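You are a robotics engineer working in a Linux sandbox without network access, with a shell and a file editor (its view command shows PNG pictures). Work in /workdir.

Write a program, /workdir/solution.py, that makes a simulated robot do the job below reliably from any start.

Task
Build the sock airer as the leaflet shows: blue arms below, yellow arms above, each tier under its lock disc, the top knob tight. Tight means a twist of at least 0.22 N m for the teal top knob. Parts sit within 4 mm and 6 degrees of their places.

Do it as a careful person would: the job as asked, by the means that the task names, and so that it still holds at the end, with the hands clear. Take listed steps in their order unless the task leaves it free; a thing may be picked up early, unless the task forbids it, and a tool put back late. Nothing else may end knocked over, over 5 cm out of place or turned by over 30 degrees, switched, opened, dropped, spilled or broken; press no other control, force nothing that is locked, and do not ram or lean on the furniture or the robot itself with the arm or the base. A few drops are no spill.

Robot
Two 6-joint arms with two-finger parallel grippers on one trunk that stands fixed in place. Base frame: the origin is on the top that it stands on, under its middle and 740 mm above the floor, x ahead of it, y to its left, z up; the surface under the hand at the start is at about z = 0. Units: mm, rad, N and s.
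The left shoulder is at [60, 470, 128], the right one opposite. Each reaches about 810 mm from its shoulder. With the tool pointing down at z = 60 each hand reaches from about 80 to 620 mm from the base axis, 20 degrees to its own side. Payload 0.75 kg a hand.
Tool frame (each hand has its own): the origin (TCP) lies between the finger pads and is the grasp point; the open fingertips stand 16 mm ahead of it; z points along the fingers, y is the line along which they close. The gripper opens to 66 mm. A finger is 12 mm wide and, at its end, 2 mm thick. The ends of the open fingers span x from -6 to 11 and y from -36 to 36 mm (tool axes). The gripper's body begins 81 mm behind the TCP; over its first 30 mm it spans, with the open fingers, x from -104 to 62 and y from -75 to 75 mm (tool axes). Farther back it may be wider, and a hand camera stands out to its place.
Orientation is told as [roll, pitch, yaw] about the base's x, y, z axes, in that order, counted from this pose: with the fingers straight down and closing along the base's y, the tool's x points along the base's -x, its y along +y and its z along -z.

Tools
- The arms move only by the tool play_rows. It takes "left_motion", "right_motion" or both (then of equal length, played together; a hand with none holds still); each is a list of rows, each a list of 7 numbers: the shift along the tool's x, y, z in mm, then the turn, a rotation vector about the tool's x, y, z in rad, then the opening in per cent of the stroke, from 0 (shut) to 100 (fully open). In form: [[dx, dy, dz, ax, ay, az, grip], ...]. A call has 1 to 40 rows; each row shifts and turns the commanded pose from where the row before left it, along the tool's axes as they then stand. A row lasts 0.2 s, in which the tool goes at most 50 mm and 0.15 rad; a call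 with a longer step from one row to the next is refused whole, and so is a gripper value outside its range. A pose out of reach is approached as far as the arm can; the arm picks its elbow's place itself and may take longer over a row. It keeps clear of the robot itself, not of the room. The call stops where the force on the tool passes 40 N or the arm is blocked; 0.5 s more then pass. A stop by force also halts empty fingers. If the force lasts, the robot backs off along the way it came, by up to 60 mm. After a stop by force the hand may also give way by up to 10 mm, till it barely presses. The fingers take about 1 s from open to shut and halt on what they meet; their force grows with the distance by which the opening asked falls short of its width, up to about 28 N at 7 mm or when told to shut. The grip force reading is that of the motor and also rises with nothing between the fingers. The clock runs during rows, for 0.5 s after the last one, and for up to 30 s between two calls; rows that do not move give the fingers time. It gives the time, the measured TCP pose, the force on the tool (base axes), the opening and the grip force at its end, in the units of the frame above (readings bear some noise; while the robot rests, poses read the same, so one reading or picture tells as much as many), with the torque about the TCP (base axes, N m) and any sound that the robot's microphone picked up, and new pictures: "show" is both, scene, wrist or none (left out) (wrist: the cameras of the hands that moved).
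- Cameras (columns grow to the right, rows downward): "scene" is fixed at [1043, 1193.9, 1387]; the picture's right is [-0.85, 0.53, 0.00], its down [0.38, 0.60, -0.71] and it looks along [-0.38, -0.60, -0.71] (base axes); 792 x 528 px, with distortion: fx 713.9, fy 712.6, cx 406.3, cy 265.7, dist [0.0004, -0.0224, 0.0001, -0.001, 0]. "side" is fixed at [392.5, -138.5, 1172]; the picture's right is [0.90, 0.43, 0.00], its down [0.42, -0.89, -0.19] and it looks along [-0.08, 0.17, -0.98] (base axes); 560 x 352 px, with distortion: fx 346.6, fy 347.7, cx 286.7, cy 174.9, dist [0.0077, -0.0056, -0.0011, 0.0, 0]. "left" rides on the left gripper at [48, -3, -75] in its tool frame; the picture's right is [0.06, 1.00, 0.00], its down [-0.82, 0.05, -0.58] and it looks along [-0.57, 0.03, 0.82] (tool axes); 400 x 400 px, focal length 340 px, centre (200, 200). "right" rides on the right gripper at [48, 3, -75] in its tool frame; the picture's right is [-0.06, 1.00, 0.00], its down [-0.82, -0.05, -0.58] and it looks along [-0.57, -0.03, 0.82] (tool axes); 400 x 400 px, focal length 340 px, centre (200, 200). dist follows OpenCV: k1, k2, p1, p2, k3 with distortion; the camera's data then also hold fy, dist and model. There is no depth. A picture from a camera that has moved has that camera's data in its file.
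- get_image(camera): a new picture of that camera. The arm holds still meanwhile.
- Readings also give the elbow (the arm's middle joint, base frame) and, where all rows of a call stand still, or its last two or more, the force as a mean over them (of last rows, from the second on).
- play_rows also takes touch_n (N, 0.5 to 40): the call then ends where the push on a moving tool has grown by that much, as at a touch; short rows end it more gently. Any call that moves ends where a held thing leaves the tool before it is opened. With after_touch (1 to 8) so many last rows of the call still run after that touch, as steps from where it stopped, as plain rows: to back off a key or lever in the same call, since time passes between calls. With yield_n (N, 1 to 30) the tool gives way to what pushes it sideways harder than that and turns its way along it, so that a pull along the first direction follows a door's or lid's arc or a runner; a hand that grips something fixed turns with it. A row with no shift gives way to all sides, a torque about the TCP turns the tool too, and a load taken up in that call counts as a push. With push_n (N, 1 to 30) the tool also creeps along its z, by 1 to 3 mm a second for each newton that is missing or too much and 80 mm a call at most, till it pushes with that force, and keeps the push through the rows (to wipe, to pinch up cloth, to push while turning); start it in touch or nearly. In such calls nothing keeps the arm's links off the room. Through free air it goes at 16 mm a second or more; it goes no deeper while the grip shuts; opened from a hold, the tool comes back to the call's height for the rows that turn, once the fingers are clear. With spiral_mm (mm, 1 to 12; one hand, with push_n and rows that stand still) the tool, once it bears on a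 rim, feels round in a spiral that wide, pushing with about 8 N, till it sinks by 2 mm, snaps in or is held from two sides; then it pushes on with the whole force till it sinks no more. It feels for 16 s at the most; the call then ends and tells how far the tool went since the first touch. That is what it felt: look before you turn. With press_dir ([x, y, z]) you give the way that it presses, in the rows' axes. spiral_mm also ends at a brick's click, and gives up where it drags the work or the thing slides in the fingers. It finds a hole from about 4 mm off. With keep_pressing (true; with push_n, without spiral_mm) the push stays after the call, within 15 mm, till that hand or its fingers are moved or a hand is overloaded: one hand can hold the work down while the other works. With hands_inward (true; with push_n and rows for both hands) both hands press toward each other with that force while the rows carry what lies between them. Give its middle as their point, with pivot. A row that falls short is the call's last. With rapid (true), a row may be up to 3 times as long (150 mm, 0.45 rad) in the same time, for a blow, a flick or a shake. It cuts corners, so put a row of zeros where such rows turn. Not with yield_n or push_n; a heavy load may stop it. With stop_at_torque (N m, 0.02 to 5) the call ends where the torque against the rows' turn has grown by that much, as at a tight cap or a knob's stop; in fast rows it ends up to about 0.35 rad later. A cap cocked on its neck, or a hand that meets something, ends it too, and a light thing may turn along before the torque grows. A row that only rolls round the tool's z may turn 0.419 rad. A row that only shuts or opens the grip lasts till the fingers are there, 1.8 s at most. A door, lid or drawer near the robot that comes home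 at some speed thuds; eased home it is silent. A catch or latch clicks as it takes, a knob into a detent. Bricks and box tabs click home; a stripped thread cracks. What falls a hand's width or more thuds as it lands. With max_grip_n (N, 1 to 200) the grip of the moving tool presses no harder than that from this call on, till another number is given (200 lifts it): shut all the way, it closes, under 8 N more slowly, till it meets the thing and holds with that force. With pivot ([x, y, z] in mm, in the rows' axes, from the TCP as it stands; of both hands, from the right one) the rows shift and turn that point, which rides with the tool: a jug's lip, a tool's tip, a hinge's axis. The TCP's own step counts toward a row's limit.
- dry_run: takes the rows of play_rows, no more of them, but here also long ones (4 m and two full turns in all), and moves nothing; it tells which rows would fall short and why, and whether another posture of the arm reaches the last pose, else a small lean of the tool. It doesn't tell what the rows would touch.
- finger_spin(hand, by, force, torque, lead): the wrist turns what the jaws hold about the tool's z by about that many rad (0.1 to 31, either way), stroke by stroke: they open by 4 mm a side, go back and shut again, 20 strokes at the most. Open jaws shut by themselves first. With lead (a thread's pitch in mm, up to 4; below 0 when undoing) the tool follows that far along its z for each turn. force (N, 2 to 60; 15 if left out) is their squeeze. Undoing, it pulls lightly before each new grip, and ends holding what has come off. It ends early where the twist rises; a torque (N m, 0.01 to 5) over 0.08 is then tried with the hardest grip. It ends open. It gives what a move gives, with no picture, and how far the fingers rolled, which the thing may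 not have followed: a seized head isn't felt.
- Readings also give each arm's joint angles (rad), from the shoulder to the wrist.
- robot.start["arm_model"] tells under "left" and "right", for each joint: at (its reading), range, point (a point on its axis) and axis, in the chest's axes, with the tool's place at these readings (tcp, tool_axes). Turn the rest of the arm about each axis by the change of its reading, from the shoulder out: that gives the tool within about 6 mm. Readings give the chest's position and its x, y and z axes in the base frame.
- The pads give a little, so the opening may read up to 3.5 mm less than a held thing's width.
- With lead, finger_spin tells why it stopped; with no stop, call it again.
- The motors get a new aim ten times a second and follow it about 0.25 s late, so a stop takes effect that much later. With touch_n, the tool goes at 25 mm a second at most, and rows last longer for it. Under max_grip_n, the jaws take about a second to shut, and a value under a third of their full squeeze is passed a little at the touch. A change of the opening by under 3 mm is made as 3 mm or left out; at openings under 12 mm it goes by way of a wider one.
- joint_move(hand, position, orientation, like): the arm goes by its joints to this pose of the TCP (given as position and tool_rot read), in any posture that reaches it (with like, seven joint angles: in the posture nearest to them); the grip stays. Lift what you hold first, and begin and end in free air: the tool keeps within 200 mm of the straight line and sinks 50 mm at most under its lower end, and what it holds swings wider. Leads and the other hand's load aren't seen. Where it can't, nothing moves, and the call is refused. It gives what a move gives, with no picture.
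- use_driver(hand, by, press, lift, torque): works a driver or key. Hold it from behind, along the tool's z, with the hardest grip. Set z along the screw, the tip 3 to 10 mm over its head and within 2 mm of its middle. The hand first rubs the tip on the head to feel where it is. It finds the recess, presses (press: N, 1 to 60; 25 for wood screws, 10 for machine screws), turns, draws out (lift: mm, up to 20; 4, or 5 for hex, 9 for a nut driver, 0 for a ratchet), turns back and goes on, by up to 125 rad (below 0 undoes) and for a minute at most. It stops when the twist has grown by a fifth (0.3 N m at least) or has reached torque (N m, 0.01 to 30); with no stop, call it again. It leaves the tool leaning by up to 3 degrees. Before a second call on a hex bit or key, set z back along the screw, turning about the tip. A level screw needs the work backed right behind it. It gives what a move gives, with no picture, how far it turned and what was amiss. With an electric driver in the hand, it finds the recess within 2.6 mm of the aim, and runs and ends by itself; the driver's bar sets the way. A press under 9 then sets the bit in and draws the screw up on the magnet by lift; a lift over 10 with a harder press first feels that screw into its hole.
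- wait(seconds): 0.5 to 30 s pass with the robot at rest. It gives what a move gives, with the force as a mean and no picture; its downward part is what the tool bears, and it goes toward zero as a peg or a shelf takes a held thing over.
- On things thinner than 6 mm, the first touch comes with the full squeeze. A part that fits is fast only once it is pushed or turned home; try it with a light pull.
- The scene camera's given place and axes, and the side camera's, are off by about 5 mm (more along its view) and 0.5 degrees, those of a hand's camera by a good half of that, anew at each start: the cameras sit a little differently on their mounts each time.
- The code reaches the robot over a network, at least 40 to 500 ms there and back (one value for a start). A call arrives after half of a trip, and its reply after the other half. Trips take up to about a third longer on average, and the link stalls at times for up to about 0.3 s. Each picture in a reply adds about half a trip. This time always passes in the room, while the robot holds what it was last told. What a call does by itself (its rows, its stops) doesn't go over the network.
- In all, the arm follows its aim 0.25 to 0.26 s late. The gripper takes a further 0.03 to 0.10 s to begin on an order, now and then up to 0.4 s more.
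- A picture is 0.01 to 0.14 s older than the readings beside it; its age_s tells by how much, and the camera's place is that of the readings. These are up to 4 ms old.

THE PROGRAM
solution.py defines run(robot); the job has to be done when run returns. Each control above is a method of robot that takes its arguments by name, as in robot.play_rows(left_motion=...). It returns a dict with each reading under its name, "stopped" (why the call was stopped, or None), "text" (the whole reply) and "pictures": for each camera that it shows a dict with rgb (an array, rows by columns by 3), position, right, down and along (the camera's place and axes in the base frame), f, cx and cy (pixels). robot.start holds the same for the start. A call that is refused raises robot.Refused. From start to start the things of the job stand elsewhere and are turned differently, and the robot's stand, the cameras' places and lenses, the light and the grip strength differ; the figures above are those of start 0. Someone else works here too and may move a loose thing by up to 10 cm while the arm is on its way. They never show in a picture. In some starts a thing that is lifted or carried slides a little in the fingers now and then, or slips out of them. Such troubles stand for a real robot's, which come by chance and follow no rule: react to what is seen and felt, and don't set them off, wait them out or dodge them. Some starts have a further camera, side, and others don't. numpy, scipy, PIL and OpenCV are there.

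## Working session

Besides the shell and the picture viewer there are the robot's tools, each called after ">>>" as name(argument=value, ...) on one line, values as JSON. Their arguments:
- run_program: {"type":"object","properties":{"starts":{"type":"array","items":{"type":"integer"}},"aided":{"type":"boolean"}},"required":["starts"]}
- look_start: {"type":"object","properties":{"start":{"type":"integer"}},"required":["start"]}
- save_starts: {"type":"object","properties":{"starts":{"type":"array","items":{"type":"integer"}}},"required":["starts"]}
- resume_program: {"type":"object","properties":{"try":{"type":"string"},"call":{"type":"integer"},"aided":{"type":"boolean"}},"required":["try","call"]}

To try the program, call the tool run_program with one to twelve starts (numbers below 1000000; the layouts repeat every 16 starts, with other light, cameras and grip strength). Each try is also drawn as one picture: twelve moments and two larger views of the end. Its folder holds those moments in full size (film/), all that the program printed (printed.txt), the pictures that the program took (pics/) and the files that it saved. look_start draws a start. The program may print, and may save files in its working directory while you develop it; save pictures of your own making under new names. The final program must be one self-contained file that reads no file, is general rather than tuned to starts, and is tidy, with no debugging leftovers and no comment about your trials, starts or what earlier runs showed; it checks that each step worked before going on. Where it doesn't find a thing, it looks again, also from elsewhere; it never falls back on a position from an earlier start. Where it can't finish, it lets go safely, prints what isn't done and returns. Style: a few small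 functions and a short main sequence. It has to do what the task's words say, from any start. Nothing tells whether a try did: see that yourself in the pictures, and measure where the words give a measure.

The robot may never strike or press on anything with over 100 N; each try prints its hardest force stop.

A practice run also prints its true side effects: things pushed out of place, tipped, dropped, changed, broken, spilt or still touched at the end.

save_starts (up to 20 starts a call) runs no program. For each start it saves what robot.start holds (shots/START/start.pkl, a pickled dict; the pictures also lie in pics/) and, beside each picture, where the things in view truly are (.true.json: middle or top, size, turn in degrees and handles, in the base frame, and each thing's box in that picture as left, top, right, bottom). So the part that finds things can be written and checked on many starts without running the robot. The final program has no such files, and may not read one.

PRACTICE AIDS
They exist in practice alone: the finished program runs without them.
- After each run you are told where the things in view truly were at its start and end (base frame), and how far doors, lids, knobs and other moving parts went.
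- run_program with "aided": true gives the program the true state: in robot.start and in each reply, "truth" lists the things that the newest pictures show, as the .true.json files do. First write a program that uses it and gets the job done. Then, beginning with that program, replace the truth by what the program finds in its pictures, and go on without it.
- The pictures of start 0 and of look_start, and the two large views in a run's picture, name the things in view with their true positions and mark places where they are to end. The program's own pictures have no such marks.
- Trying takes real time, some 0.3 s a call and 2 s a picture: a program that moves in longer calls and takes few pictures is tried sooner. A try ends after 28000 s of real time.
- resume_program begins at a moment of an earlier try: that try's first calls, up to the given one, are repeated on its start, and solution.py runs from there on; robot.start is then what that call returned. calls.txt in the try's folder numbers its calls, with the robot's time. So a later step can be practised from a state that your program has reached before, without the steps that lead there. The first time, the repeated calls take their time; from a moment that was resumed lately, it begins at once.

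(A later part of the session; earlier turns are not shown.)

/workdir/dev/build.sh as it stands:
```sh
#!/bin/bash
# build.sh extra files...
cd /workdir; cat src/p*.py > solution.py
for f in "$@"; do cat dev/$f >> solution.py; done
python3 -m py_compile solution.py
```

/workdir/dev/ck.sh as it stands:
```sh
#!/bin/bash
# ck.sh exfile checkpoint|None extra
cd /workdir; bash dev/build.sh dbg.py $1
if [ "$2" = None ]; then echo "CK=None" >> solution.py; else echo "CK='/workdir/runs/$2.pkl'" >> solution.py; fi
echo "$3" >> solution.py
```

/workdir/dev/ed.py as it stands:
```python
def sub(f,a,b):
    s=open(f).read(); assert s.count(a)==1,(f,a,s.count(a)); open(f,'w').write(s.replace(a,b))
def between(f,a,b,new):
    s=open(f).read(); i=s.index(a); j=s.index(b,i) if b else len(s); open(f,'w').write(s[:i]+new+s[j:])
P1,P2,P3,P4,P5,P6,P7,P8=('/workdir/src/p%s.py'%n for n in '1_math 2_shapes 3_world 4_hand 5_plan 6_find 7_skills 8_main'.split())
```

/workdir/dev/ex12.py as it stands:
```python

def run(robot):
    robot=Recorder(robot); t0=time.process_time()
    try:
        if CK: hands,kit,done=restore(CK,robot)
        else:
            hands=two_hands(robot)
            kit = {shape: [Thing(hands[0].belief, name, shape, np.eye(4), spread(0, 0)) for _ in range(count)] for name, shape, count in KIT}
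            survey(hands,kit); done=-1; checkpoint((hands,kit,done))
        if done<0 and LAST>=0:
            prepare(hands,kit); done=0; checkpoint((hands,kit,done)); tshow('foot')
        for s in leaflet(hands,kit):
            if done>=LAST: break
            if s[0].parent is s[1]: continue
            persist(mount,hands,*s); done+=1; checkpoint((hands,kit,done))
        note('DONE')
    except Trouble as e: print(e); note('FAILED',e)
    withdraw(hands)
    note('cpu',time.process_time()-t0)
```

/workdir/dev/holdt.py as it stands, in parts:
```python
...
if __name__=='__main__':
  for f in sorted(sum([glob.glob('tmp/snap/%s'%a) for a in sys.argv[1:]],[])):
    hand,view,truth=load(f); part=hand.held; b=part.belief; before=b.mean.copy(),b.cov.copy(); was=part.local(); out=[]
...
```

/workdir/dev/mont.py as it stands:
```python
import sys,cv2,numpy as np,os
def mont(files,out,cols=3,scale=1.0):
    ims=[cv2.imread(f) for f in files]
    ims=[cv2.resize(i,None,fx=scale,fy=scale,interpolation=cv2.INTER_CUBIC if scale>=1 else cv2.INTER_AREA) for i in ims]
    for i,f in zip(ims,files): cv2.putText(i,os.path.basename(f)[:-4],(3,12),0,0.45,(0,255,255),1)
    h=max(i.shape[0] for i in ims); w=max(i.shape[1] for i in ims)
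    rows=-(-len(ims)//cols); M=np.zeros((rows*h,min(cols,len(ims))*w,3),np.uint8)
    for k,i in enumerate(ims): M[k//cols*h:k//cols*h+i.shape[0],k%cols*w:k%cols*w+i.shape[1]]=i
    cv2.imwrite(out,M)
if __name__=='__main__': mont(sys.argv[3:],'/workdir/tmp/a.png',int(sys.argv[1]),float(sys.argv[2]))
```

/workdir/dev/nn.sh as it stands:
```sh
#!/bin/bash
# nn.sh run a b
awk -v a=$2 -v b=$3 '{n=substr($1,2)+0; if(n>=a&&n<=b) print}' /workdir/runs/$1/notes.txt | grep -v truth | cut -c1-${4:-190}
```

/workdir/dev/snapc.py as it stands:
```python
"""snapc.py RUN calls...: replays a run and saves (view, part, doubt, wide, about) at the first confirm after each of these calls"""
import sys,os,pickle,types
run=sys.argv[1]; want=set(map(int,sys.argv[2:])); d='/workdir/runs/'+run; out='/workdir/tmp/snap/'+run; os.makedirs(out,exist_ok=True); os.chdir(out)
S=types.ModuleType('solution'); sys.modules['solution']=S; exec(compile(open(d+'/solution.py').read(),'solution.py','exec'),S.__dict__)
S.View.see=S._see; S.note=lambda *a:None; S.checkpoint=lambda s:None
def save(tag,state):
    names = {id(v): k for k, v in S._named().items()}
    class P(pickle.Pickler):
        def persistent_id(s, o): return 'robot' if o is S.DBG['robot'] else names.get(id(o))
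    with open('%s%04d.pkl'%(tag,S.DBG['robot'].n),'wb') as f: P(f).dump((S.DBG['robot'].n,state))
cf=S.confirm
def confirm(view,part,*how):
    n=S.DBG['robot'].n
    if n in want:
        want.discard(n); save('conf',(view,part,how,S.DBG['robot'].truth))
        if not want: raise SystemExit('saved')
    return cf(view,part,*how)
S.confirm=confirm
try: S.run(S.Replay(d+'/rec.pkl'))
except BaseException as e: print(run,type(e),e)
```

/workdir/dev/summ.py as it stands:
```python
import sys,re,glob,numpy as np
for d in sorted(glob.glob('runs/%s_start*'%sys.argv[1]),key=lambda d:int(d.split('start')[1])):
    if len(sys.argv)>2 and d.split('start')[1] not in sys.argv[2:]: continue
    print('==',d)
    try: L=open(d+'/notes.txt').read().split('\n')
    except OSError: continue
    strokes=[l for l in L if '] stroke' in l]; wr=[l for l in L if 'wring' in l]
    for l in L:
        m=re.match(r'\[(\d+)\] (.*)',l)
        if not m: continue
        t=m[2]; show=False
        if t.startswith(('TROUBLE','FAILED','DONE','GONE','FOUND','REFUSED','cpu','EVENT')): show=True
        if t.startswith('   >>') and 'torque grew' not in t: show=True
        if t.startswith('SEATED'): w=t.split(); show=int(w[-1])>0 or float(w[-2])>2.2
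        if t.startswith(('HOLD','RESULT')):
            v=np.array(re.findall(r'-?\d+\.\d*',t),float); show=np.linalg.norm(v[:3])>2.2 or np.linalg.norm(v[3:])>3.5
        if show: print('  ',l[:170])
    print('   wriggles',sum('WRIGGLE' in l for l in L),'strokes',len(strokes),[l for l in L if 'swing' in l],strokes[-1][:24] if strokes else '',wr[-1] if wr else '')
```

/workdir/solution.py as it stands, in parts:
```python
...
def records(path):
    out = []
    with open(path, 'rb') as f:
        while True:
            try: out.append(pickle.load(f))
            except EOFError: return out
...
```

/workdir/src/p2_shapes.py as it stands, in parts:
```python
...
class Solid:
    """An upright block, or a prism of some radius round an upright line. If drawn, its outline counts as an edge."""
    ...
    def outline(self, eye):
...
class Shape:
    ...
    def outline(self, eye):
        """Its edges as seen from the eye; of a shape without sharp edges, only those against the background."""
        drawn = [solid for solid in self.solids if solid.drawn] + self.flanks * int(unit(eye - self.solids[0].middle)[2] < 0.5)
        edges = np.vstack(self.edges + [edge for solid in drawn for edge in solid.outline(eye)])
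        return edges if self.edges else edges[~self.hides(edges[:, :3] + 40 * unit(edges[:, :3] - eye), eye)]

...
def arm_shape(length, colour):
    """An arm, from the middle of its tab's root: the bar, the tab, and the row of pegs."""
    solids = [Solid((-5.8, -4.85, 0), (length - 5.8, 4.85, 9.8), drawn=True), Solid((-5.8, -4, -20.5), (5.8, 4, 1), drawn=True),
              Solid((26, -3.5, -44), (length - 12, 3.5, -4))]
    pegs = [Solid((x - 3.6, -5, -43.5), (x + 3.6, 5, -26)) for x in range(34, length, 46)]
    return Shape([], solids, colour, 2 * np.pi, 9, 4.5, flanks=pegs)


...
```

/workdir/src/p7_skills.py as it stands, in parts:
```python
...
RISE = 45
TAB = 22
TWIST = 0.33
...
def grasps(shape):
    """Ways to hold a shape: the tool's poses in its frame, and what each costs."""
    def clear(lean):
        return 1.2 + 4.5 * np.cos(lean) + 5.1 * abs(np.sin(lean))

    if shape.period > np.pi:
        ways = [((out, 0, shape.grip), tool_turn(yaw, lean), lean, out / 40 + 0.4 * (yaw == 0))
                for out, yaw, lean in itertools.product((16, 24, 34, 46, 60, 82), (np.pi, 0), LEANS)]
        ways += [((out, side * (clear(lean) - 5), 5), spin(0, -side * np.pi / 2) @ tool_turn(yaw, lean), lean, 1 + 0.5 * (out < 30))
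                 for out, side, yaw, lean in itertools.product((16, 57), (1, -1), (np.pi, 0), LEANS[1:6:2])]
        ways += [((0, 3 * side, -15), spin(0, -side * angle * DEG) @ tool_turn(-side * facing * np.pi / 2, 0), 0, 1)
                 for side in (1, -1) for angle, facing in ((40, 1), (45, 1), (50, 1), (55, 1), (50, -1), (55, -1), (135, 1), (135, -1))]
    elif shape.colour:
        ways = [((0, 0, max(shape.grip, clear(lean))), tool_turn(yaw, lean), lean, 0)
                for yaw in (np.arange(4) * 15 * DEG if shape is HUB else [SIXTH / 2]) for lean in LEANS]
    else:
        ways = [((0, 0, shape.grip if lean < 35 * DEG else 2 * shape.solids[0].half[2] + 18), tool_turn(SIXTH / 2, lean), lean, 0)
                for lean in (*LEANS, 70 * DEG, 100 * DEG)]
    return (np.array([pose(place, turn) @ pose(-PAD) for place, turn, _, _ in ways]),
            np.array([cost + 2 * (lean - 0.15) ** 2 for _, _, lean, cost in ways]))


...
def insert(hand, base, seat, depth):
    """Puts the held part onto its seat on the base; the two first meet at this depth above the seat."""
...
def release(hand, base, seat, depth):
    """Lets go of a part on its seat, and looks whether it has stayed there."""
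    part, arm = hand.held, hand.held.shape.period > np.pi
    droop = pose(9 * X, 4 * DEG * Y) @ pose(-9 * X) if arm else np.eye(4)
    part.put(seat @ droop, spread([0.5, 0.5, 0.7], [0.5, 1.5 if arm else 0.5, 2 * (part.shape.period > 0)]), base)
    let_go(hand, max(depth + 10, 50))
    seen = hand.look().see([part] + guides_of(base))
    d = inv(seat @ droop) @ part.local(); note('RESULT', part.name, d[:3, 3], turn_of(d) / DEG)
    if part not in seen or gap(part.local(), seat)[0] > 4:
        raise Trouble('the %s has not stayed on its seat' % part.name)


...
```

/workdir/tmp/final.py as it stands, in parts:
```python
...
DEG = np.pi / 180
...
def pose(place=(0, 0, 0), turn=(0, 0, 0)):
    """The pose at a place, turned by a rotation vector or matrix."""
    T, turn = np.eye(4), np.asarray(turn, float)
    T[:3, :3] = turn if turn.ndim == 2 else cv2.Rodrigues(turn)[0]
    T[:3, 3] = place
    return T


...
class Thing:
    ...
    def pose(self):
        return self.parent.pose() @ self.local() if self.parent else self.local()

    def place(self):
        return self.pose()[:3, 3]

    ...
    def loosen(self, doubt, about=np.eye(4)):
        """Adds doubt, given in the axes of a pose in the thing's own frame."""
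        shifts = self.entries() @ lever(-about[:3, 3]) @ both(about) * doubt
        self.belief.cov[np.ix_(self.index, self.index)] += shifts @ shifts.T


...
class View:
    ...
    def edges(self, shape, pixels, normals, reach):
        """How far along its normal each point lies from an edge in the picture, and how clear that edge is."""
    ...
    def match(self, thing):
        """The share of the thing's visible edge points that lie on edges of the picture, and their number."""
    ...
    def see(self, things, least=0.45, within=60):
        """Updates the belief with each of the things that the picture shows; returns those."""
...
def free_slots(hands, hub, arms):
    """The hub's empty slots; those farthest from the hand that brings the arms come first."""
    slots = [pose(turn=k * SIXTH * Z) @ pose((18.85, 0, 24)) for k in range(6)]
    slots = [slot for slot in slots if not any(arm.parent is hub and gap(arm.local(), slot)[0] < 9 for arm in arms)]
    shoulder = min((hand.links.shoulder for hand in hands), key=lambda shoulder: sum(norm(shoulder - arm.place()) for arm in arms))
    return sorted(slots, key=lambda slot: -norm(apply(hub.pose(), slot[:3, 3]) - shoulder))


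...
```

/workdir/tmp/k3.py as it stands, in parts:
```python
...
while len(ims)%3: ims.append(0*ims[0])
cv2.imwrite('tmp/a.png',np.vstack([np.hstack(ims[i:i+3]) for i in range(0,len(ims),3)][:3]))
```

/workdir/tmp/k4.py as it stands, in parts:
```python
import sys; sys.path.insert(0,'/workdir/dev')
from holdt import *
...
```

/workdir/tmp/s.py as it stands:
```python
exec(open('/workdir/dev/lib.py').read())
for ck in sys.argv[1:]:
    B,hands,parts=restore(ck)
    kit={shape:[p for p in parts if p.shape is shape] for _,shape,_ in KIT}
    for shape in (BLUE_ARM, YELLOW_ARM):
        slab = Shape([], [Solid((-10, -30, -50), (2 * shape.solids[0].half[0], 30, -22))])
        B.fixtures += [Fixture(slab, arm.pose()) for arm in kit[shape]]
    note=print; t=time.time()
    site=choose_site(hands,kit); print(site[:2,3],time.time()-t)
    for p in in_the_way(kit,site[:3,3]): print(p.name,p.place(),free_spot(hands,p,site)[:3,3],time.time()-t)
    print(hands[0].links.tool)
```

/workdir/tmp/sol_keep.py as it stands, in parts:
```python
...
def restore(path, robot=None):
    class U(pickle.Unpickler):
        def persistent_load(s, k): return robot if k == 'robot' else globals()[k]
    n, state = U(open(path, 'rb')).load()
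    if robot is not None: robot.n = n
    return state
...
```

```bash
cd /workdir && (python dev/snapc.py 030_start49 225 231 256 281 329 336 344 354 367 795 881 938 1000 1031 > tmp/sn49.log 2>&1 &) ; sleep 240; ls tmp/snap/030_start49; cat > tmp/l1.py <<'E'
import sys; sys.path.insert(0,'/workdir/dev')
from holdt import *
ims=[]
for f in sys.argv[1:]:
    view,part,how,truth=restore('tmp/snap/'+f+'.pkl'); view.borders={}
    part.loosen(how[0]+how[1],*how[2:]); view.see([part],0.05)
    k=1.7; im=cv2.resize((255*(view.rgb/255.)**0.7).astype(np.uint8)[...,::-1],None,fx=k,fy=k,interpolation=cv2.INTER_CUBIC)
    local,px,nm=view.outline(part); off,clear=view.edges(part.shape,px,nm,3)
    for u,o,c in zip(px,off,clear): cv2.circle(im,tuple(np.round(((u+0.5)*k-0.5)*16).astype(int)),18,(0,0,255) if abs(o)<1.5 and c>0.5 else (255,0,255) if c>0.5 else (0,255,255),-1,cv2.LINE_AA,4)
    cv2.putText(im,f+' %.2f %d'%part.score,(3,15),0,0.5,(0,255,255),1); ims.append(im)
    print(f,part.score,view.match(part),np.arccos(part.pose()[2,2])/DEG,part.place())
while len(ims)%2: ims.append(0*ims[0])
cv2.imwrite('tmp/a.png',np.vstack([np.hstack(ims[i:i+2]) for i in range(0,len(ims),2)]))
E
bash dev/ck.sh ex12.py None "LAST=20"; python tmp/l1.py 030_start49/conf0225 030_start49/conf0231 030_start49/conf0281 030_start49/conf0344
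```

```text
conf0225.pkl
conf0231.pkl
conf0256.pkl
conf0281.pkl
030_start49/conf0225 (np.float64(0.8028073185111531), 145) (np.float32(0.80689657), 145) 86.67016280658456 [ 122.07 -346.29    5.32]
030_start49/conf0231 (np.float64(0.4448113649512147), 100) (np.float32(0.45), 100) 87.45193403295424 [ 119.11 -348.38    5.94]
030_start49/conf0281 (np.float64(0.534911438964199), 142) (np.float32(0.53521127), 142) 82.1210506925441 [ 122.87 -346.54    5.37]Traceback (most recent call last):
  File "/workdir/tmp/l1.py", line 5, in <module>
    view,part,how,truth=restore('tmp/snap/'+f+'.pkl'); view.borders={}
                        ~~~~~~~^^^^^^^^^^^^^^^^^^^^^^
  File "/workdir/solution.py", line 1856, in restore
    n, state = U(open(path, 'rb')).load()
                 ~~~~^^^^^^^^^^^^
FileNotFoundError: [Errno 2] No such file or directory: 'tmp/snap/030_start49/conf0344.pkl'
```

View /workdir/tmp/a.png

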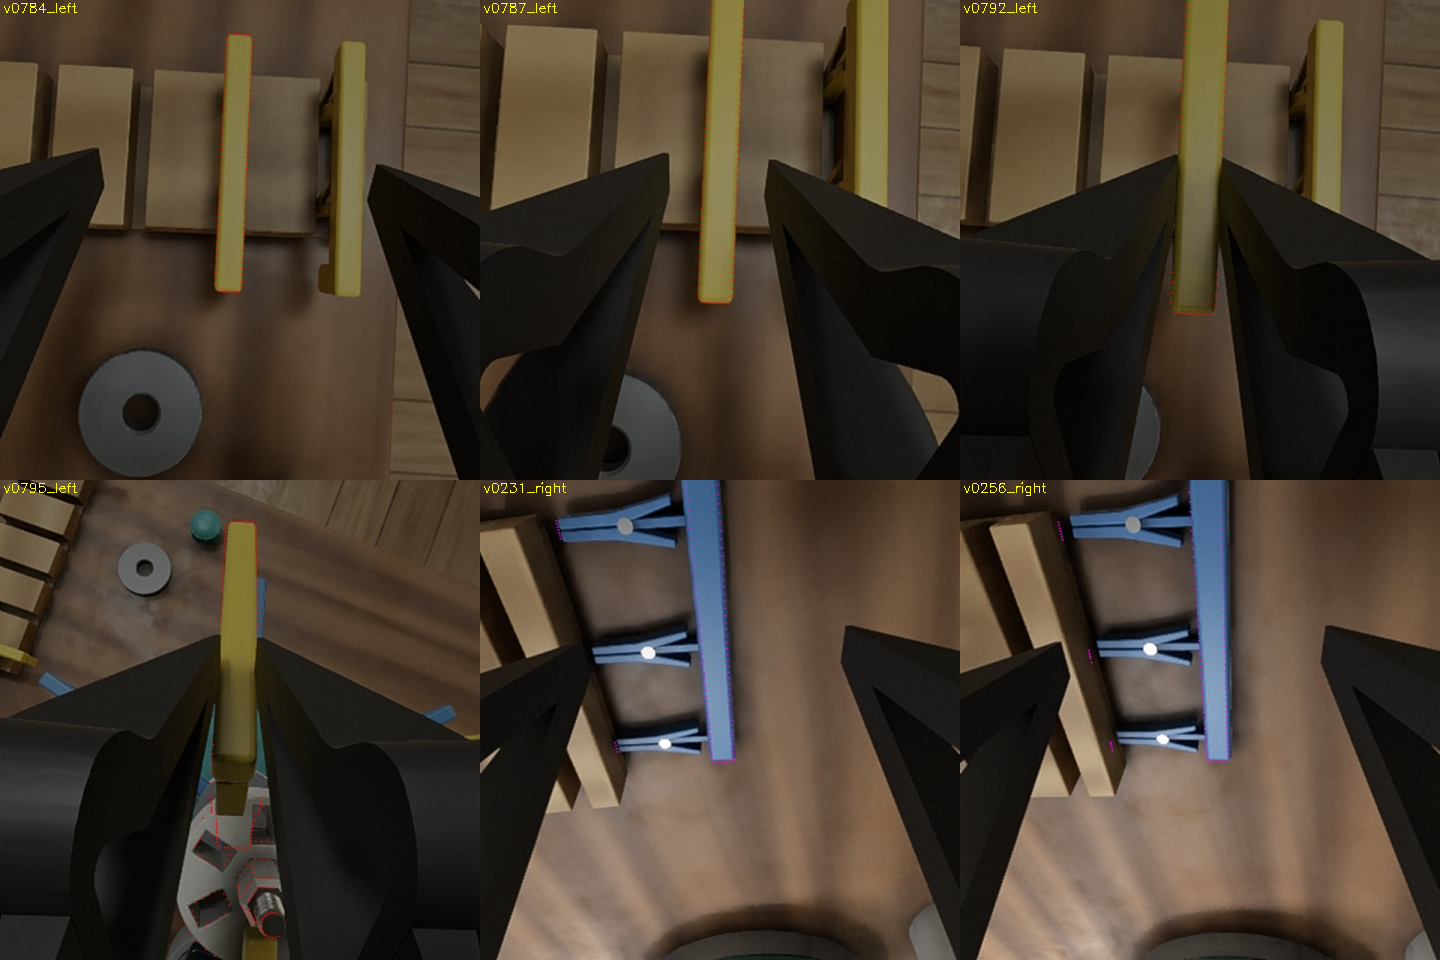

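```bash
cd /workdir && python tmp/l1.py 030_start49/conf0225 030_start49/conf0231 030_start49/conf0256 030_start49/conf0281
```

```text
030_start49/conf0225 (np.float64(0.8028073185111531), 145) (np.float32(0.80689657), 145) 86.67016280658456 [ 122.07 -346.29    5.32]
030_start49/conf0231 (np.float64(0.4448113649512147), 100) (np.float32(0.45), 100) 87.45193403295424 [ 119.11 -348.38    5.94]
030_start49/conf0256 (np.float64(0.491273387649853), 106) (np.float32(0.4946001), 106) 95.73183871409294 [ 121.88 -343.88    7.32]
030_start49/conf0281 (np.float64(0.534911438964199), 142) (np.float32(0.53521127), 142) 82.1210506925441 [ 122.87 -346.54    5.37]
```

View /workdir/tmp/a.png

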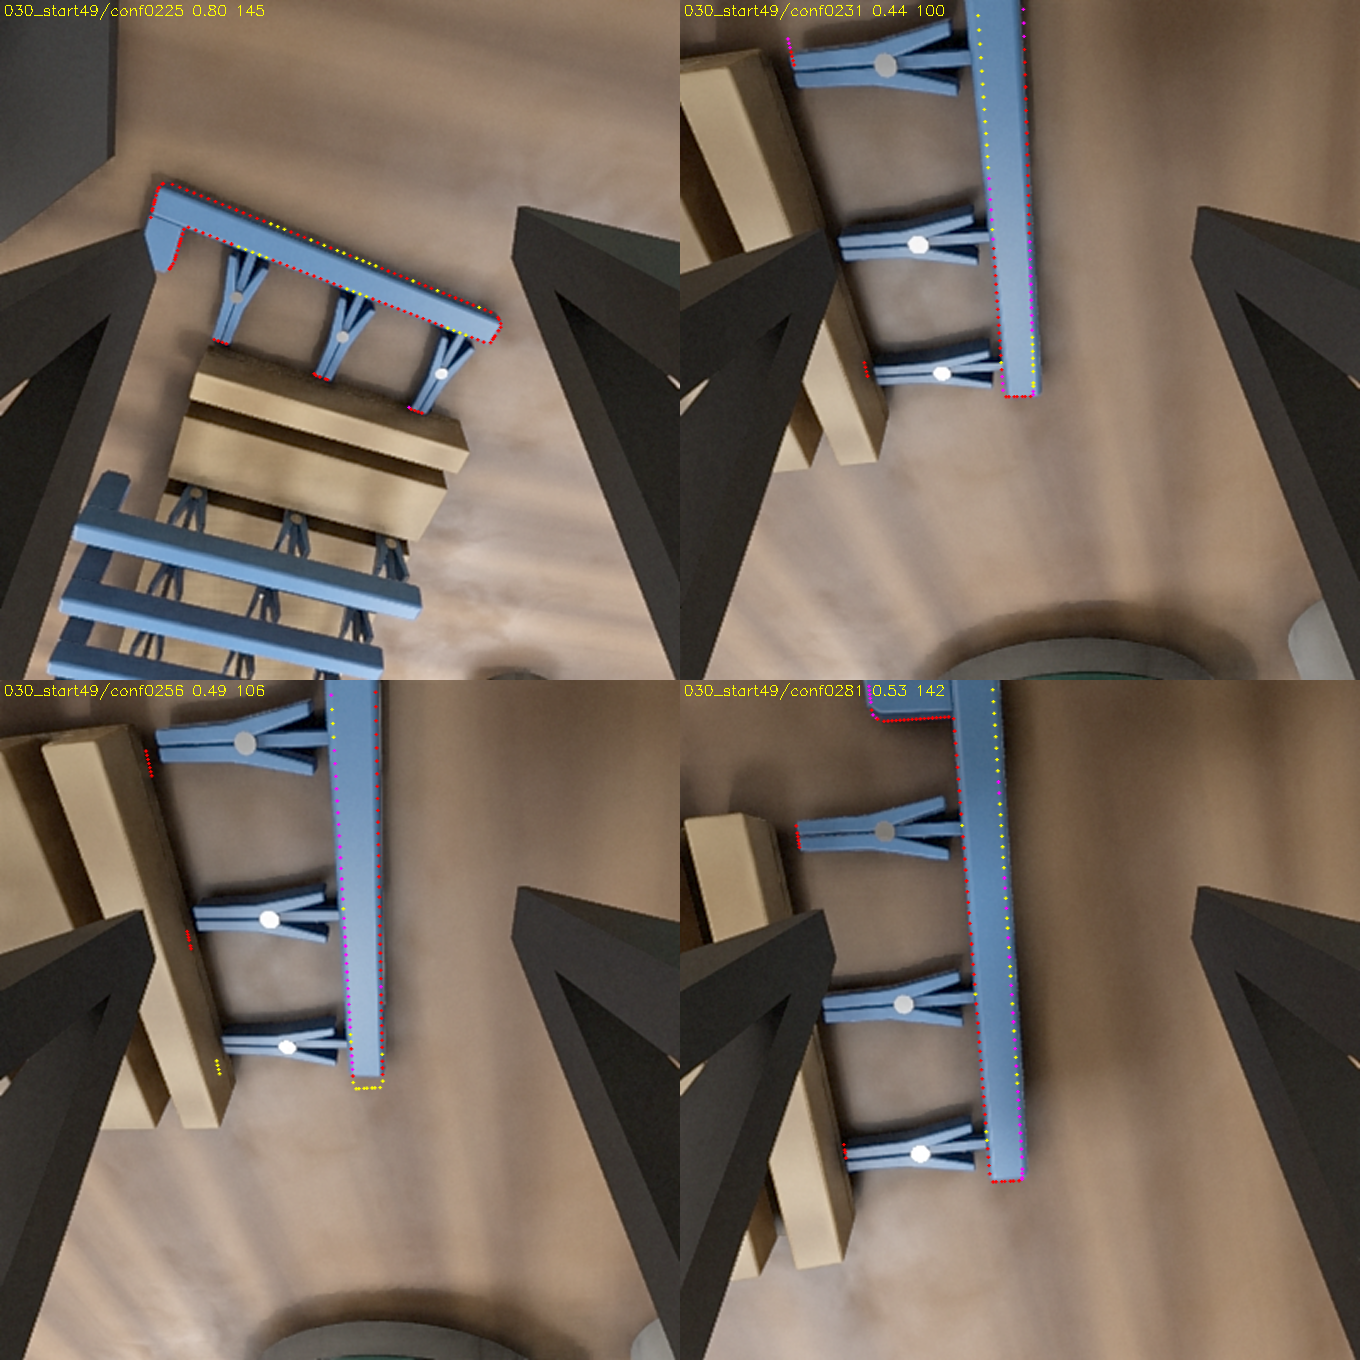

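```bash
cd /workdir && python - <<'E'
import sys; sys.path.insert(0,'.')
import solution as S
R=S.records('runs/030_start44/rec.pkl')
for r in (R[0],R[-3]):
    for t in r[2]['truth']:
        if ' arm' in t['name']: print({k:v for k,v in t.items() if k!='box'}); 
    print()
E

```

```text
{'name': 'long blue arm', 'centre': [427.0, -307.0, 33.0], 'size': [144.0, 10.0, 54.0], 'yaw': 86.0, 'tilt': 0, 'foot_top_z': [6.0, 60.0]}
{'name': 'long blue arm', 'centre': [383.0, -304.0, 33.0], 'size': [144.0, 10.0, 54.0], 'yaw': 86.0, 'tilt': 0, 'foot_top_z': [6.0, 60.0]}
{'name': 'long blue arm', 'centre': [339.0, -301.0, 33.0], 'size': [144.0, 10.0, 54.0], 'yaw': 86.0, 'tilt': 0, 'foot_top_z': [6.0, 60.0]}
{'name': 'long blue arm', 'centre': [295.0, -298.0, 33.0], 'size': [144.0, 10.0, 54.0], 'yaw': 86.0, 'tilt': 0, 'foot_top_z': [6.0, 60.0]}
{'name': 'long blue arm', 'centre': [251.0, -295.0, 33.0], 'size': [144.0, 10.0, 54.0], 'yaw': 86.0, 'tilt': 0, 'foot_top_z': [6.0, 60.0]}
{'name': 'long blue arm', 'centre': [208.0, -292.0, 33.0], 'size': [144.0, 10.0, 54.0], 'yaw': 86.0, 'tilt': 0, 'foot_top_z': [6.0, 60.0]}
{'name': 'short yellow arm', 'centre': [417.0, 259.0, 33.0], 'size': [98.0, 10.0, 54.0], 'yaw': 86.0, 'tilt': 0, 'foot_top_z': [6.0, 60.0]}
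{'name': 'short yellow arm', 'centre': [373.0, 262.0, 33.0], 'size': [98.0, 10.0, 54.0], 'yaw': 86.0, 'tilt': 0, 'foot_top_z': [6.0, 60.0]}
{'name': 'short yellow arm', 'centre': [329.0, 265.0, 33.0], 'size': [98.0, 10.0, 54.0], 'yaw': 86.0, 'tilt': 0, 'foot_top_z': [6.0, 60.0]}

{'name': 'long blue arm', 'centre': [174.0, -35.0, 156.0], 'size': [144.0, 10.0, 54.0], 'yaw': -94.0, 'tilt': 2, 'foot_top_z': [126.0, 185.0]}
{'name': 'long blue arm', 'centre': [104.0, 12.0, 156.0], 'size': [144.0, 10.0, 54.0], 'yaw': -154.0, 'tilt': 2, 'foot_top_z': [126.0, 185.0]}
{'name': 'long blue arm', 'centre': [110.0, 96.0, 156.0], 'size': [144.0, 10.0, 54.0], 'yaw': 146.0, 'tilt': 2, 'foot_top_z': [126.0, 185.0]}
{'name': 'long blue arm', 'centre': [256.0, 86.0, 156.0], 'size': [144.0, 10.0, 54.0], 'yaw': 26.0, 'tilt': 2, 'foot_top_z': [126.0, 185.0]}
{'name': 'long blue arm', 'centre': [187.0, 133.0, 156.0], 'size': [144.0, 10.0, 54.0], 'yaw': 86.0, 'tilt': 2, 'foot_top_z': [126.0, 185.0]}
{'name': 'long blue arm', 'centre': [250.0, 1.0, 156.0], 'size': [144.0, 10.0, 54.0], 'yaw': -34.0, 'tilt': 2, 'foot_top_z': [126.0, 185.0]}
{'name': 'short yellow arm', 'centre': [124.0, 21.0, 289.0], 'size': [98.0, 10.0, 54.0], 'yaw': -154.0, 'tilt': 0, 'foot_top_z': [262.0, 317.0]}
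{'name': 'short yellow arm', 'centre': [232.0, 15.0, 289.0], 'size': [98.0, 10.0, 54.0], 'yaw': -33.0, 'tilt': 0, 'foot_top_z': [262.0, 317.0]}
{'name': 'short yellow arm', 'centre': [183.0, 111.0, 289.0], 'size': [98.0, 10.0, 54.0], 'yaw': 87.0, 'tilt': 0, 'foot_top_z': [262.0, 317.0]}
```

```bash
cd /workdir && python - <<'E'
import sys,glob,re,collections; sys.path.insert(0,'.')
import solution as S, numpy as np
c=collections.Counter()
for s in (32,35,43,46,47,48,50):
    R=S.records('runs/030_start%d/rec.pkl'%s)
    for r in R[250::40]:
        if isinstance(r[2],str): continue
        for t in r[2].get('truth') or []:
            if ' arm' in t['name'] and t['centre'][2]>140: c[(t['name'][:9],t['tilt'],t['foot_top_z'][1])]+=1
print(sorted((k,v) for k,v in c.items() if v>3))
for name in ('blue','yellow'):
    L=[l for f in glob.glob('runs/030_start*/notes.txt') for l in open(f)]
    v=np.array([float(l.split()[-2]) for l in L if 'SEATED %s arm'%name in l]); print(name,np.percentile(v,[0,10,50,90,100]).round(1))
    v=np.array([[float(x) for x in re.findall(r'-?\d+\.\d*',l)] for l in L if 'RESULT %s arm'%name in l]); print(v.mean(0),v.std(0))
E
cat tmp/sn49.log; ls tmp/snap/030_start49
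```

```text
[(('long blue', 1, 185.0), 16), (('long blue', 2, 185.0), 356), (('long blue', 2, 186.0), 139), (('long blue', 3, 185.0), 4), (('long blue', 3, 186.0), 17), (('long blue', 4, 185.0), 4), (('long blue', 4, 186.0), 13), (('long blue', 5, 185.0), 5), (('long blue', 5, 186.0), 13), (('short yel', 0, 316.0), 11), (('short yel', 0, 317.0), 8), (('short yel', 1, 317.0), 9), (('short yel', 1, 318.0), 4), (('short yel', 2, 317.0), 100), (('short yel', 3, 317.0), 5), (('short yel', 4, 317.0), 8)]
blue [-1.6 -0.7  0.2  1.2  1.8]
[ 0.09  0.    0.02 -0.01 -0.4   0.1 ] [0.25 0.13 0.11 0.04 0.68 0.42]
yellow [-1.4 -0.7  0.1  0.9  2.5]
[ 0.16 -0.07  0.09  0.   -0.23 -0.16] [0.27 0.18 0.13 0.05 0.52 0.48]
conf0225.pkl
conf0231.pkl
conf0256.pkl
conf0281.pkl
conf0329.pkl
conf0336.pkl
conf0344.pkl
```

```bash
cd /workdir && python - <<'E'
import sys; sys.path.insert(0,'dev')
from ed import *
sub(P2,"Solid((-5.8, -4.85, 0), (length - 5.8, 4.85, 9.8), drawn=True), Solid((-5.8, -4, -20.5), (5.8, 4, 1), drawn=True)","Solid((-5.8, -4.85, -1.9), (length - 5.8, 4.85, 9.8), drawn=True), Solid((-5.8, -4, -20.5), (5.8, 4, -1), drawn=True)")
sub(P2,"Solid((26, -3.5, -44), (length - 12, 3.5, -4))","Solid((26, -3.5, -44), (length - 12, 3.5, -6))")
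sub(P7,"side * (clear(lean) - 5), 5)","side * (clear(lean) - 5), 4)")
sub(P7,"TAB = 22","TAB = 20.5")
sub(P7,"4 * DEG * Y) @ pose(-9 * X)","2.5 * DEG * Y) @ pose(-9 * X)")
sub(P8,"pose((18.85, 0, 24))","pose((18.85, 0, 25.5))")
E
bash dev/ck.sh ex12.py None "LAST=20"; python tmp/l1.py 030_start49/conf0225 030_start49/conf0231 030_start49/conf0281 030_start49/conf0344;  grep -E "lifted" runs/030_start49/notes.txt | awk '{print $1,$NF}' | tr '\n' ' '
```

```text
030_start49/conf0225 (np.float64(0.7908819189811227), 144) (np.float32(0.7916667), 144) 89.36483113187843 [ 121.18 -346.33    6.15]
030_start49/conf0231 (np.float64(0.951320449494951), 104) (np.float32(0.9519231), 104) 89.0704695151948 [ 121.22 -346.63    5.17]
030_start49/conf0281 (np.float64(0.7715364128653779), 112) (np.float32(0.77764547), 112) 81.90031658388314 [ 119.28 -356.55    5.45]
030_start49/conf0344 (np.float64(0.9477773763494083), 97) (np.float32(0.9484536), 97) 89.96215078949085 [  71.29 -201.42    4.83]
[57] 57.0 [78] 56.4 [98] 32.7 [122] 41.1 [150] 13.2 [175] 57.0 [335] 10.8 [353] 11.1 [409] 11.1 [433] 8.7 [463] 8.7 [490] 8.7 [518] 8.7 [544] 8.7 [572] 8.7 [604] 56.1 [629] 6.3 [649] 13.2 [677] 57.0 [706] 8.7 [737] 8.7 [764] 8.7 [791] 8.7 [847] 11.1 [960] 11.1 
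```

View /workdir/tmp/a.png

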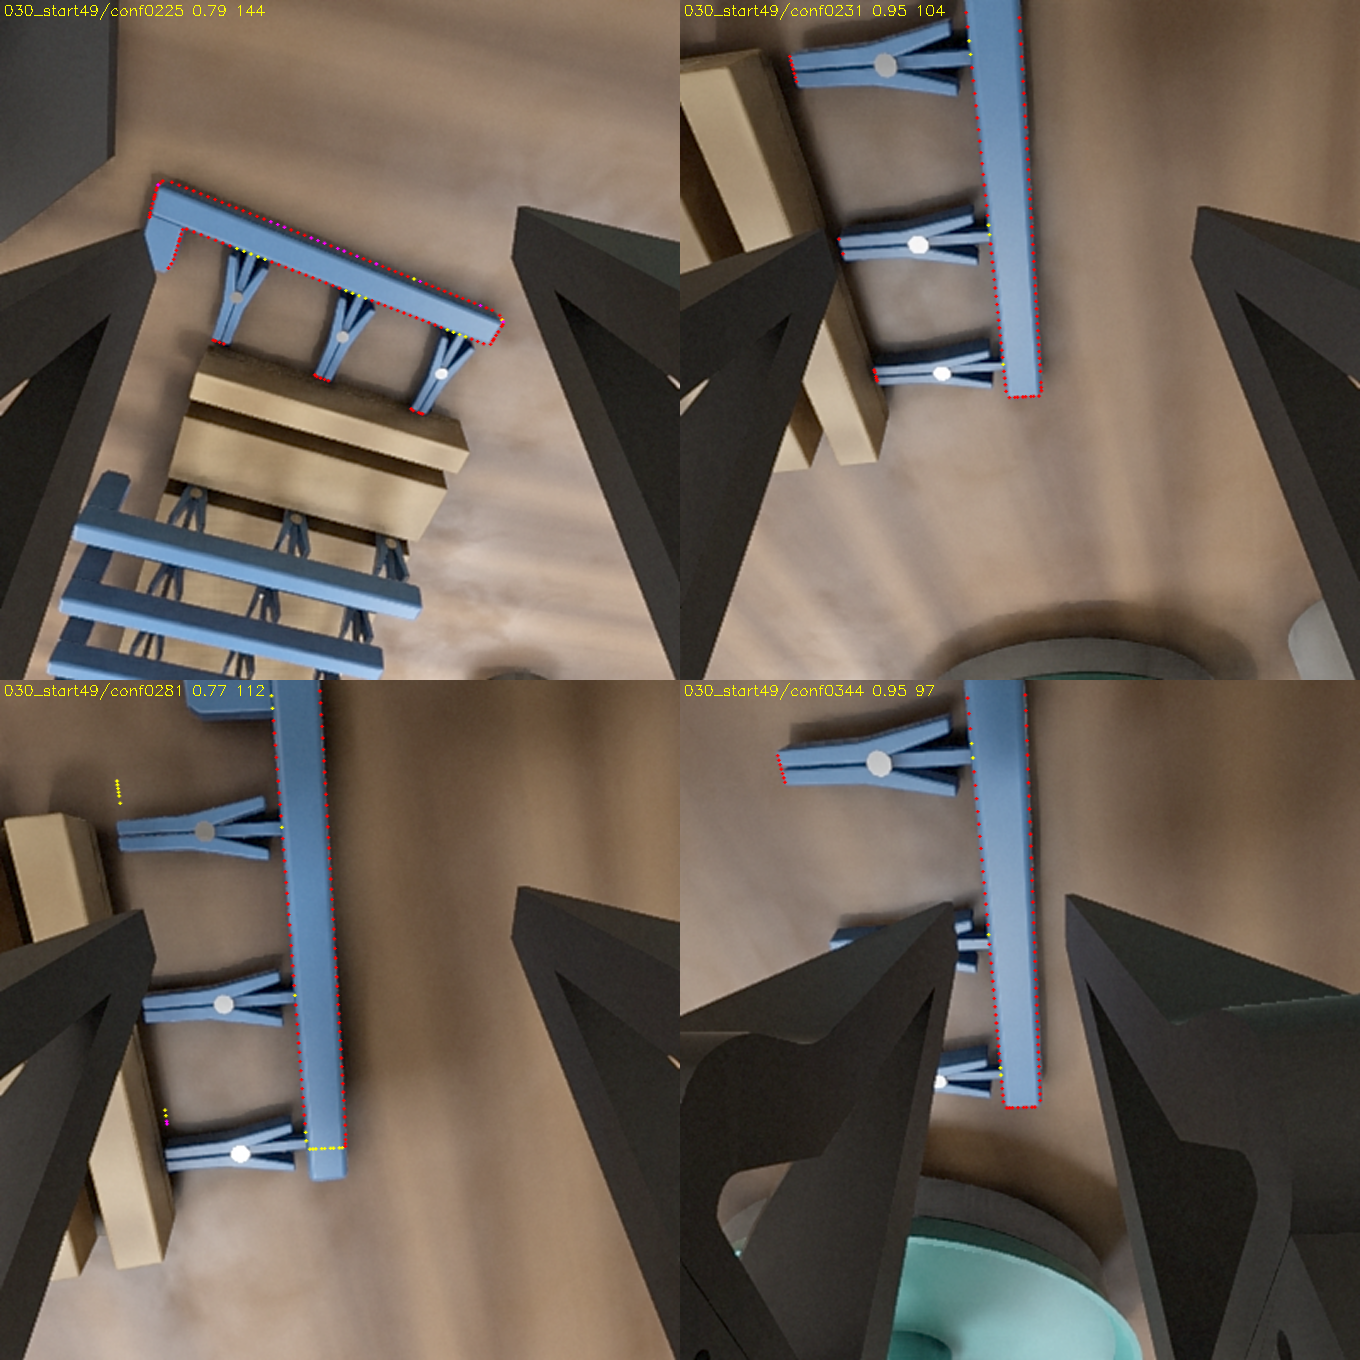

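```bash
cd /workdir && bash dev/nn.sh 030_start49 832 975 170 | grep -E "PLAN|TROUBLE|FOUND|HOLD|set down|at grasp|>>|^\[(858|971|881|938|84[0-9]|95[0-9]|96[0-9])\] see" | cut -c1-165; cd runs/030_start49;  python ../../dev/mont.py 3 0.6 v0848_left.jpg v0858_left.jpg v0881_left.jpg v0961_left.jpg v0971_left.jpg v0795_left.jpg
```

```text
[832] FOUND [291.99 204.42   8.45] 84.21009849214606
[838] PLAN yellow arm left 1.4574846113939788 [-0.   10.26 -4.99] 50.0 [ 0.    0.64 -0.77]
[841] see left yellow arm(0.65,114,2.5mm,1.7d)
[841] see left yellow arm(0.63,117,3.0mm,3.9d)
[843] see left yellow arm(0.74,81,1.2mm,1.4d)
[843] see left yellow arm(0.79,82,1.2mm,1.7d)
[845] at grasp left t 2265.6 [286.6  206.22  18.01] err [ 0.74  0.2  -0.62] [-0.11 -0.   -0.02] F [ 0.1 -1.3  1. ] T [ 0.12  0.1  -0.04] w 24.3
[848] see left yellow arm(0.81,27,1.1mm,1.9d)
[848] HOLD yellow arm [0.39 0.41 1.09] [ 0.03 -0.6   1.79]
[855] set down left t 2284.0 [324.52 470.43  39.64] err [ 0.33  0.24 -1.02] [ 0.24  0.17 -0.32] F [-0.7 -1.7  8.6] T [-0.06  0.24  0.06] w 11.1
[858] see left !yellow arm(0.23,91,0.0mm,0.0d)
[858] see left !yellow arm(0.27,93,0.0mm,0.0d)
[858] TROUBLE the yellow arm is not where it was put
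[873] FOUND [324.63 509.19  23.64] 27.748622420115503
[878] PLAN yellow arm left 2.769259110337658 [23.99  0.   11.76] 40.00000000000001 [ 0.77 -0.    0.64]
[881] see left !yellow arm(0.47,95,0.0mm,0.0d)
[881] see left !yellow arm(0.50,87,0.0mm,0.0d)
[881] TROUBLE the yellow arm is not where it was
[906] FOUND [326.   517.09   7.41] 93.41629987232992
[911] PLAN yellow arm left 1.395279651168712 [-0.   11.11 -5.66] 54.99999999999999 [ 0.    0.57 -0.82]
[918] at grasp left t 2512.3 [327.1  514.04  20.61] err [ 0.46  0.13 -0.05] [-0.02  0.03 -0.19] F [1.2 1.  1.5] T [-0.04  0.06 -0.07] w 24.0
[920]    >> ['stopped in row 3 (left hand): the held thing left the tool; the commanded pose is now the measured one']
[920] TROUBLE the yellow arm has slipped out
[929] FOUND [317.18 516.14   5.81] 92.52651020311616
[935] PLAN yellow arm left 1.7553651011311662 [  0.    14.55 -10.57] 54.99999999999999 [-0.   -0.57  0.82]
[938] see left !yellow arm(0.84,19,0.0mm,0.0d)
[938] TROUBLE the yellow arm is not where it was
[946] FOUND [316.97 516.01  10.15] 77.96152858586751
[951] see right hub(0.88,92,0.4mm,0.1d) lock disc(0.97,30,0.9mm,0.1d) yellow arm(1.00,24,0.4mm,0.1d) yellow arm(0.99,84,0.4mm,0.1d) yellow arm(0.96,79,0.4mm,0.1d) ye
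[951] PLAN yellow arm left 2.586048630623064 [-0.   10.26 -4.99] 50.0 [ 0.    0.64 -0.77]
[954] see left yellow arm(0.64,116,2.6mm,1.0d)
[954] see left yellow arm(0.78,115,1.7mm,1.7d)
[956] see left yellow arm(0.81,81,0.4mm,0.6d)
[958] at grasp left t 2650.8 [317.4  509.89  19.56] err [ 0.74  0.86 -0.2 ] [0.29 0.06 0.23] F [0.9 0.7 0.5] T [-0.09  0.04 -0.07] w 23.7
[961] see left yellow arm(0.77,30,0.7mm,0.6d)
[961] HOLD yellow arm [0.6  0.47 0.3 ] [-0.05 -0.12  0.61]
[968] set down left t 2668.2 [319.9  471.05  39.4 ] err [ 0.38 -0.95 -0.2 ] [ 0.08  0.34 -0.68] F [-0.4 -0.9  6.3] T [0.13 0.21 0.1 ] w 11.1
[971] see left !yellow arm(0.18,106,0.0mm,0.0d)
[971] see left !yellow arm(0.17,106,0.0mm,0.0d)
[971] TROUBLE the yellow arm is not where it was put
```

View /workdir/tmp/a.png

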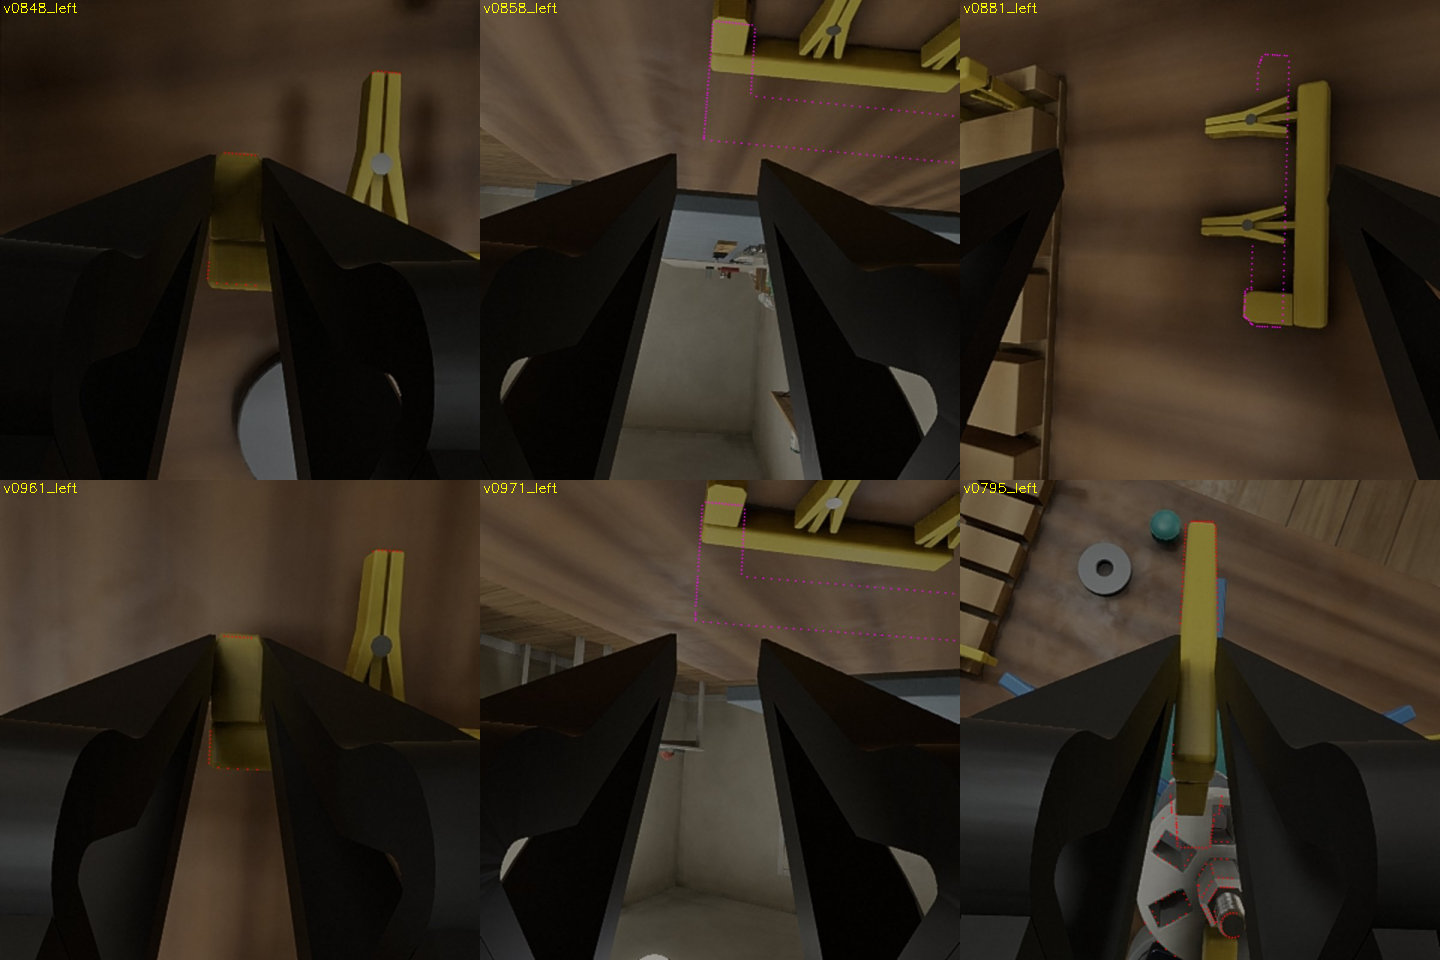

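```bash
cd /workdir && pkill -f snapc.py; for s in 43 45; do echo == $s; grep -B9 -A0 "fingers missed" runs/030_start$s/notes.txt | grep -E "see|at grasp|TROUBLE|PLAN" | cut -c1-165; grep -A1 FOUND runs/030_start$s/notes.txt | head -5 | cut -c1-200; done; echo; python dev/summ.py 030 41 46 47 | grep -v "knob" | cut -c1-150 | head -30
```

```text
== 43
[393] PLAN lock disc left 0.29452687203483935 [-0.   -5.04 17.81] 10.000000000000012 [0.   0.98 0.17]
[396] see left lock disc(0.86,98,0.6mm,0.1d)
[398] see left lock disc(0.84,97,0.2mm,0.1d)
[400] at grasp left t 845.2 [317.28 436.67  18.65] err [0.82 0.27 0.86] [-0.09  0.05  0.08] F [1.1 0.4 1.8] T [ 0.02  0.09 -0.05] w 66.0
[401] TROUBLE the fingers missed the lock disc
[409] PLAN lock disc left 0.346522368151938 [-0.   -5.04 17.81] 10.000000000000012 [0.   0.98 0.17]
[411] see left lock disc(0.85,97,0.8mm,0.2d)
[413] see left lock disc(0.81,97,0.5mm,0.1d)
[416] at grasp left t 885.0 [317.17 435.77  18.17] err [ 0.76 -0.31  0.32] [ 0.29 -0.05  0.08] F [ 0.9 -0.1  1.9] T [-0.01  0.12  0.05] w 63.9
[417] TROUBLE the fingers missed the lock disc
[409] FOUND [312.12 432.85   0.19] 0.054629693394279775
[409]    truth [('grey lock', [401.0, -54.0, 5.0], -146.0, 0)]
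--
[426] FOUND [312.81 432.51   0.69] 0.298126992270223
[426]    truth [('grey lock', [401.0, -54.0, 5.0], -146.0, 0)]
== 45
[89] see left lock disc(0.93,96,0.9mm,0.1d)
[89] PLAN lock disc left 0.39320198955853236 [ 0.    5.04 17.81] 10.000000000000012 [-0.   -0.98  0.17]
[92] see left lock disc(0.91,97,0.8mm,0.1d)
[94] see left lock disc(0.94,99,0.9mm,0.1d)
[96] at grasp left t 413.1 [398.92 102.99  18.05] err [0.01 1.1  0.32] [ 0.04 -0.09 -0.12] F [-0.8 -0.1  1.8] T [ 0.11  0.03 -0.02] w 66.0
[97] TROUBLE the fingers missed the lock disc
[107] FOUND [398.87  96.55   0.16] 0.45826533688130644
[107]    truth [('grey lock', [-65.0, 131.0, 5.0], -41.0, 0)]
--
[794] FOUND [ 254.52 -138.96    2.15] 1.3304362247548396
[794]    truth []

== runs/030_start41
   [200] TROUBLE the hub is not where it was
   [202] GONE hub [354.73 -55.85  -0.01]
   [224] FOUND [370.92  21.44   0.81] 0.26987055095135387
   [478]    >> ['stopped in row 11 (right hand): the held thing left the tool; the commanded pose is now the measured one']
   [478] TROUBLE the hub has slipped out
   [480] GONE hub [ 355.44 -156.62   94.69]
   [486] FOUND [ 359.05 -159.54    1.07] 0.12410829537301235
   [501] TROUBLE lost hold of the hub
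   [536] HOLD hub [-3.5   0.12  3.96] [-0.22  1.67  0.62]
   [566] HOLD yellow arm [-0.66  0.38  3.85] [-0.21  4.16 -0.19]
   [594] HOLD yellow arm [ 0.81 -0.1  -0.41] [ 0.22  7.1  -0.53]
   [628] SEATED yellow arm -0.8891206962841807 1
   [783] TROUBLE no place to look from
   [803] TROUBLE no place to look from
   [1289] DONE
   [1291] cpu 440.329336185
   wriggles 42 strokes 39 ['[1112] swing 70.0 0.0'] [1278] stroke 2223.44561 [1284]    wring 48.14477630870295 [ 0.12 -0.03  0.43] [-1.  -6.1  8.3] 32
== runs/030_start46
   [68] TROUBLE cannot see the foot well
   [70] GONE foot [221.15 -48.31   0.35]
   [72] FOUND [133.82 -66.55   0.01] 0.0033588259313801464
   [149] HOLD dish [ 0.45 -0.04  0.33] [-0.01 -8.85 -0.02]
   [409] HOLD lock disc [ 1.47  0.01 -2.14] [-0.04  0.46 -0.03]
   [888] DONE
   [890] cpu 270.663414013
   wriggles 12 strokes 21 ['[753] swing 65.0 -70.0'] [871] stroke 2248.616212 [883]    wring 36.2767461277402 [-0.05  0.08  0.43] [3.2 4.1 2.8] 30.6
== runs/030_start47
   [548] HOLD yellow arm [-2.56 -0.03 -1.64] [-0.02  0.17  0.07]
   [560]    >> ['stopped in row 5 (left hand): the held thing left the tool; the commanded pose is now the measured one']
```

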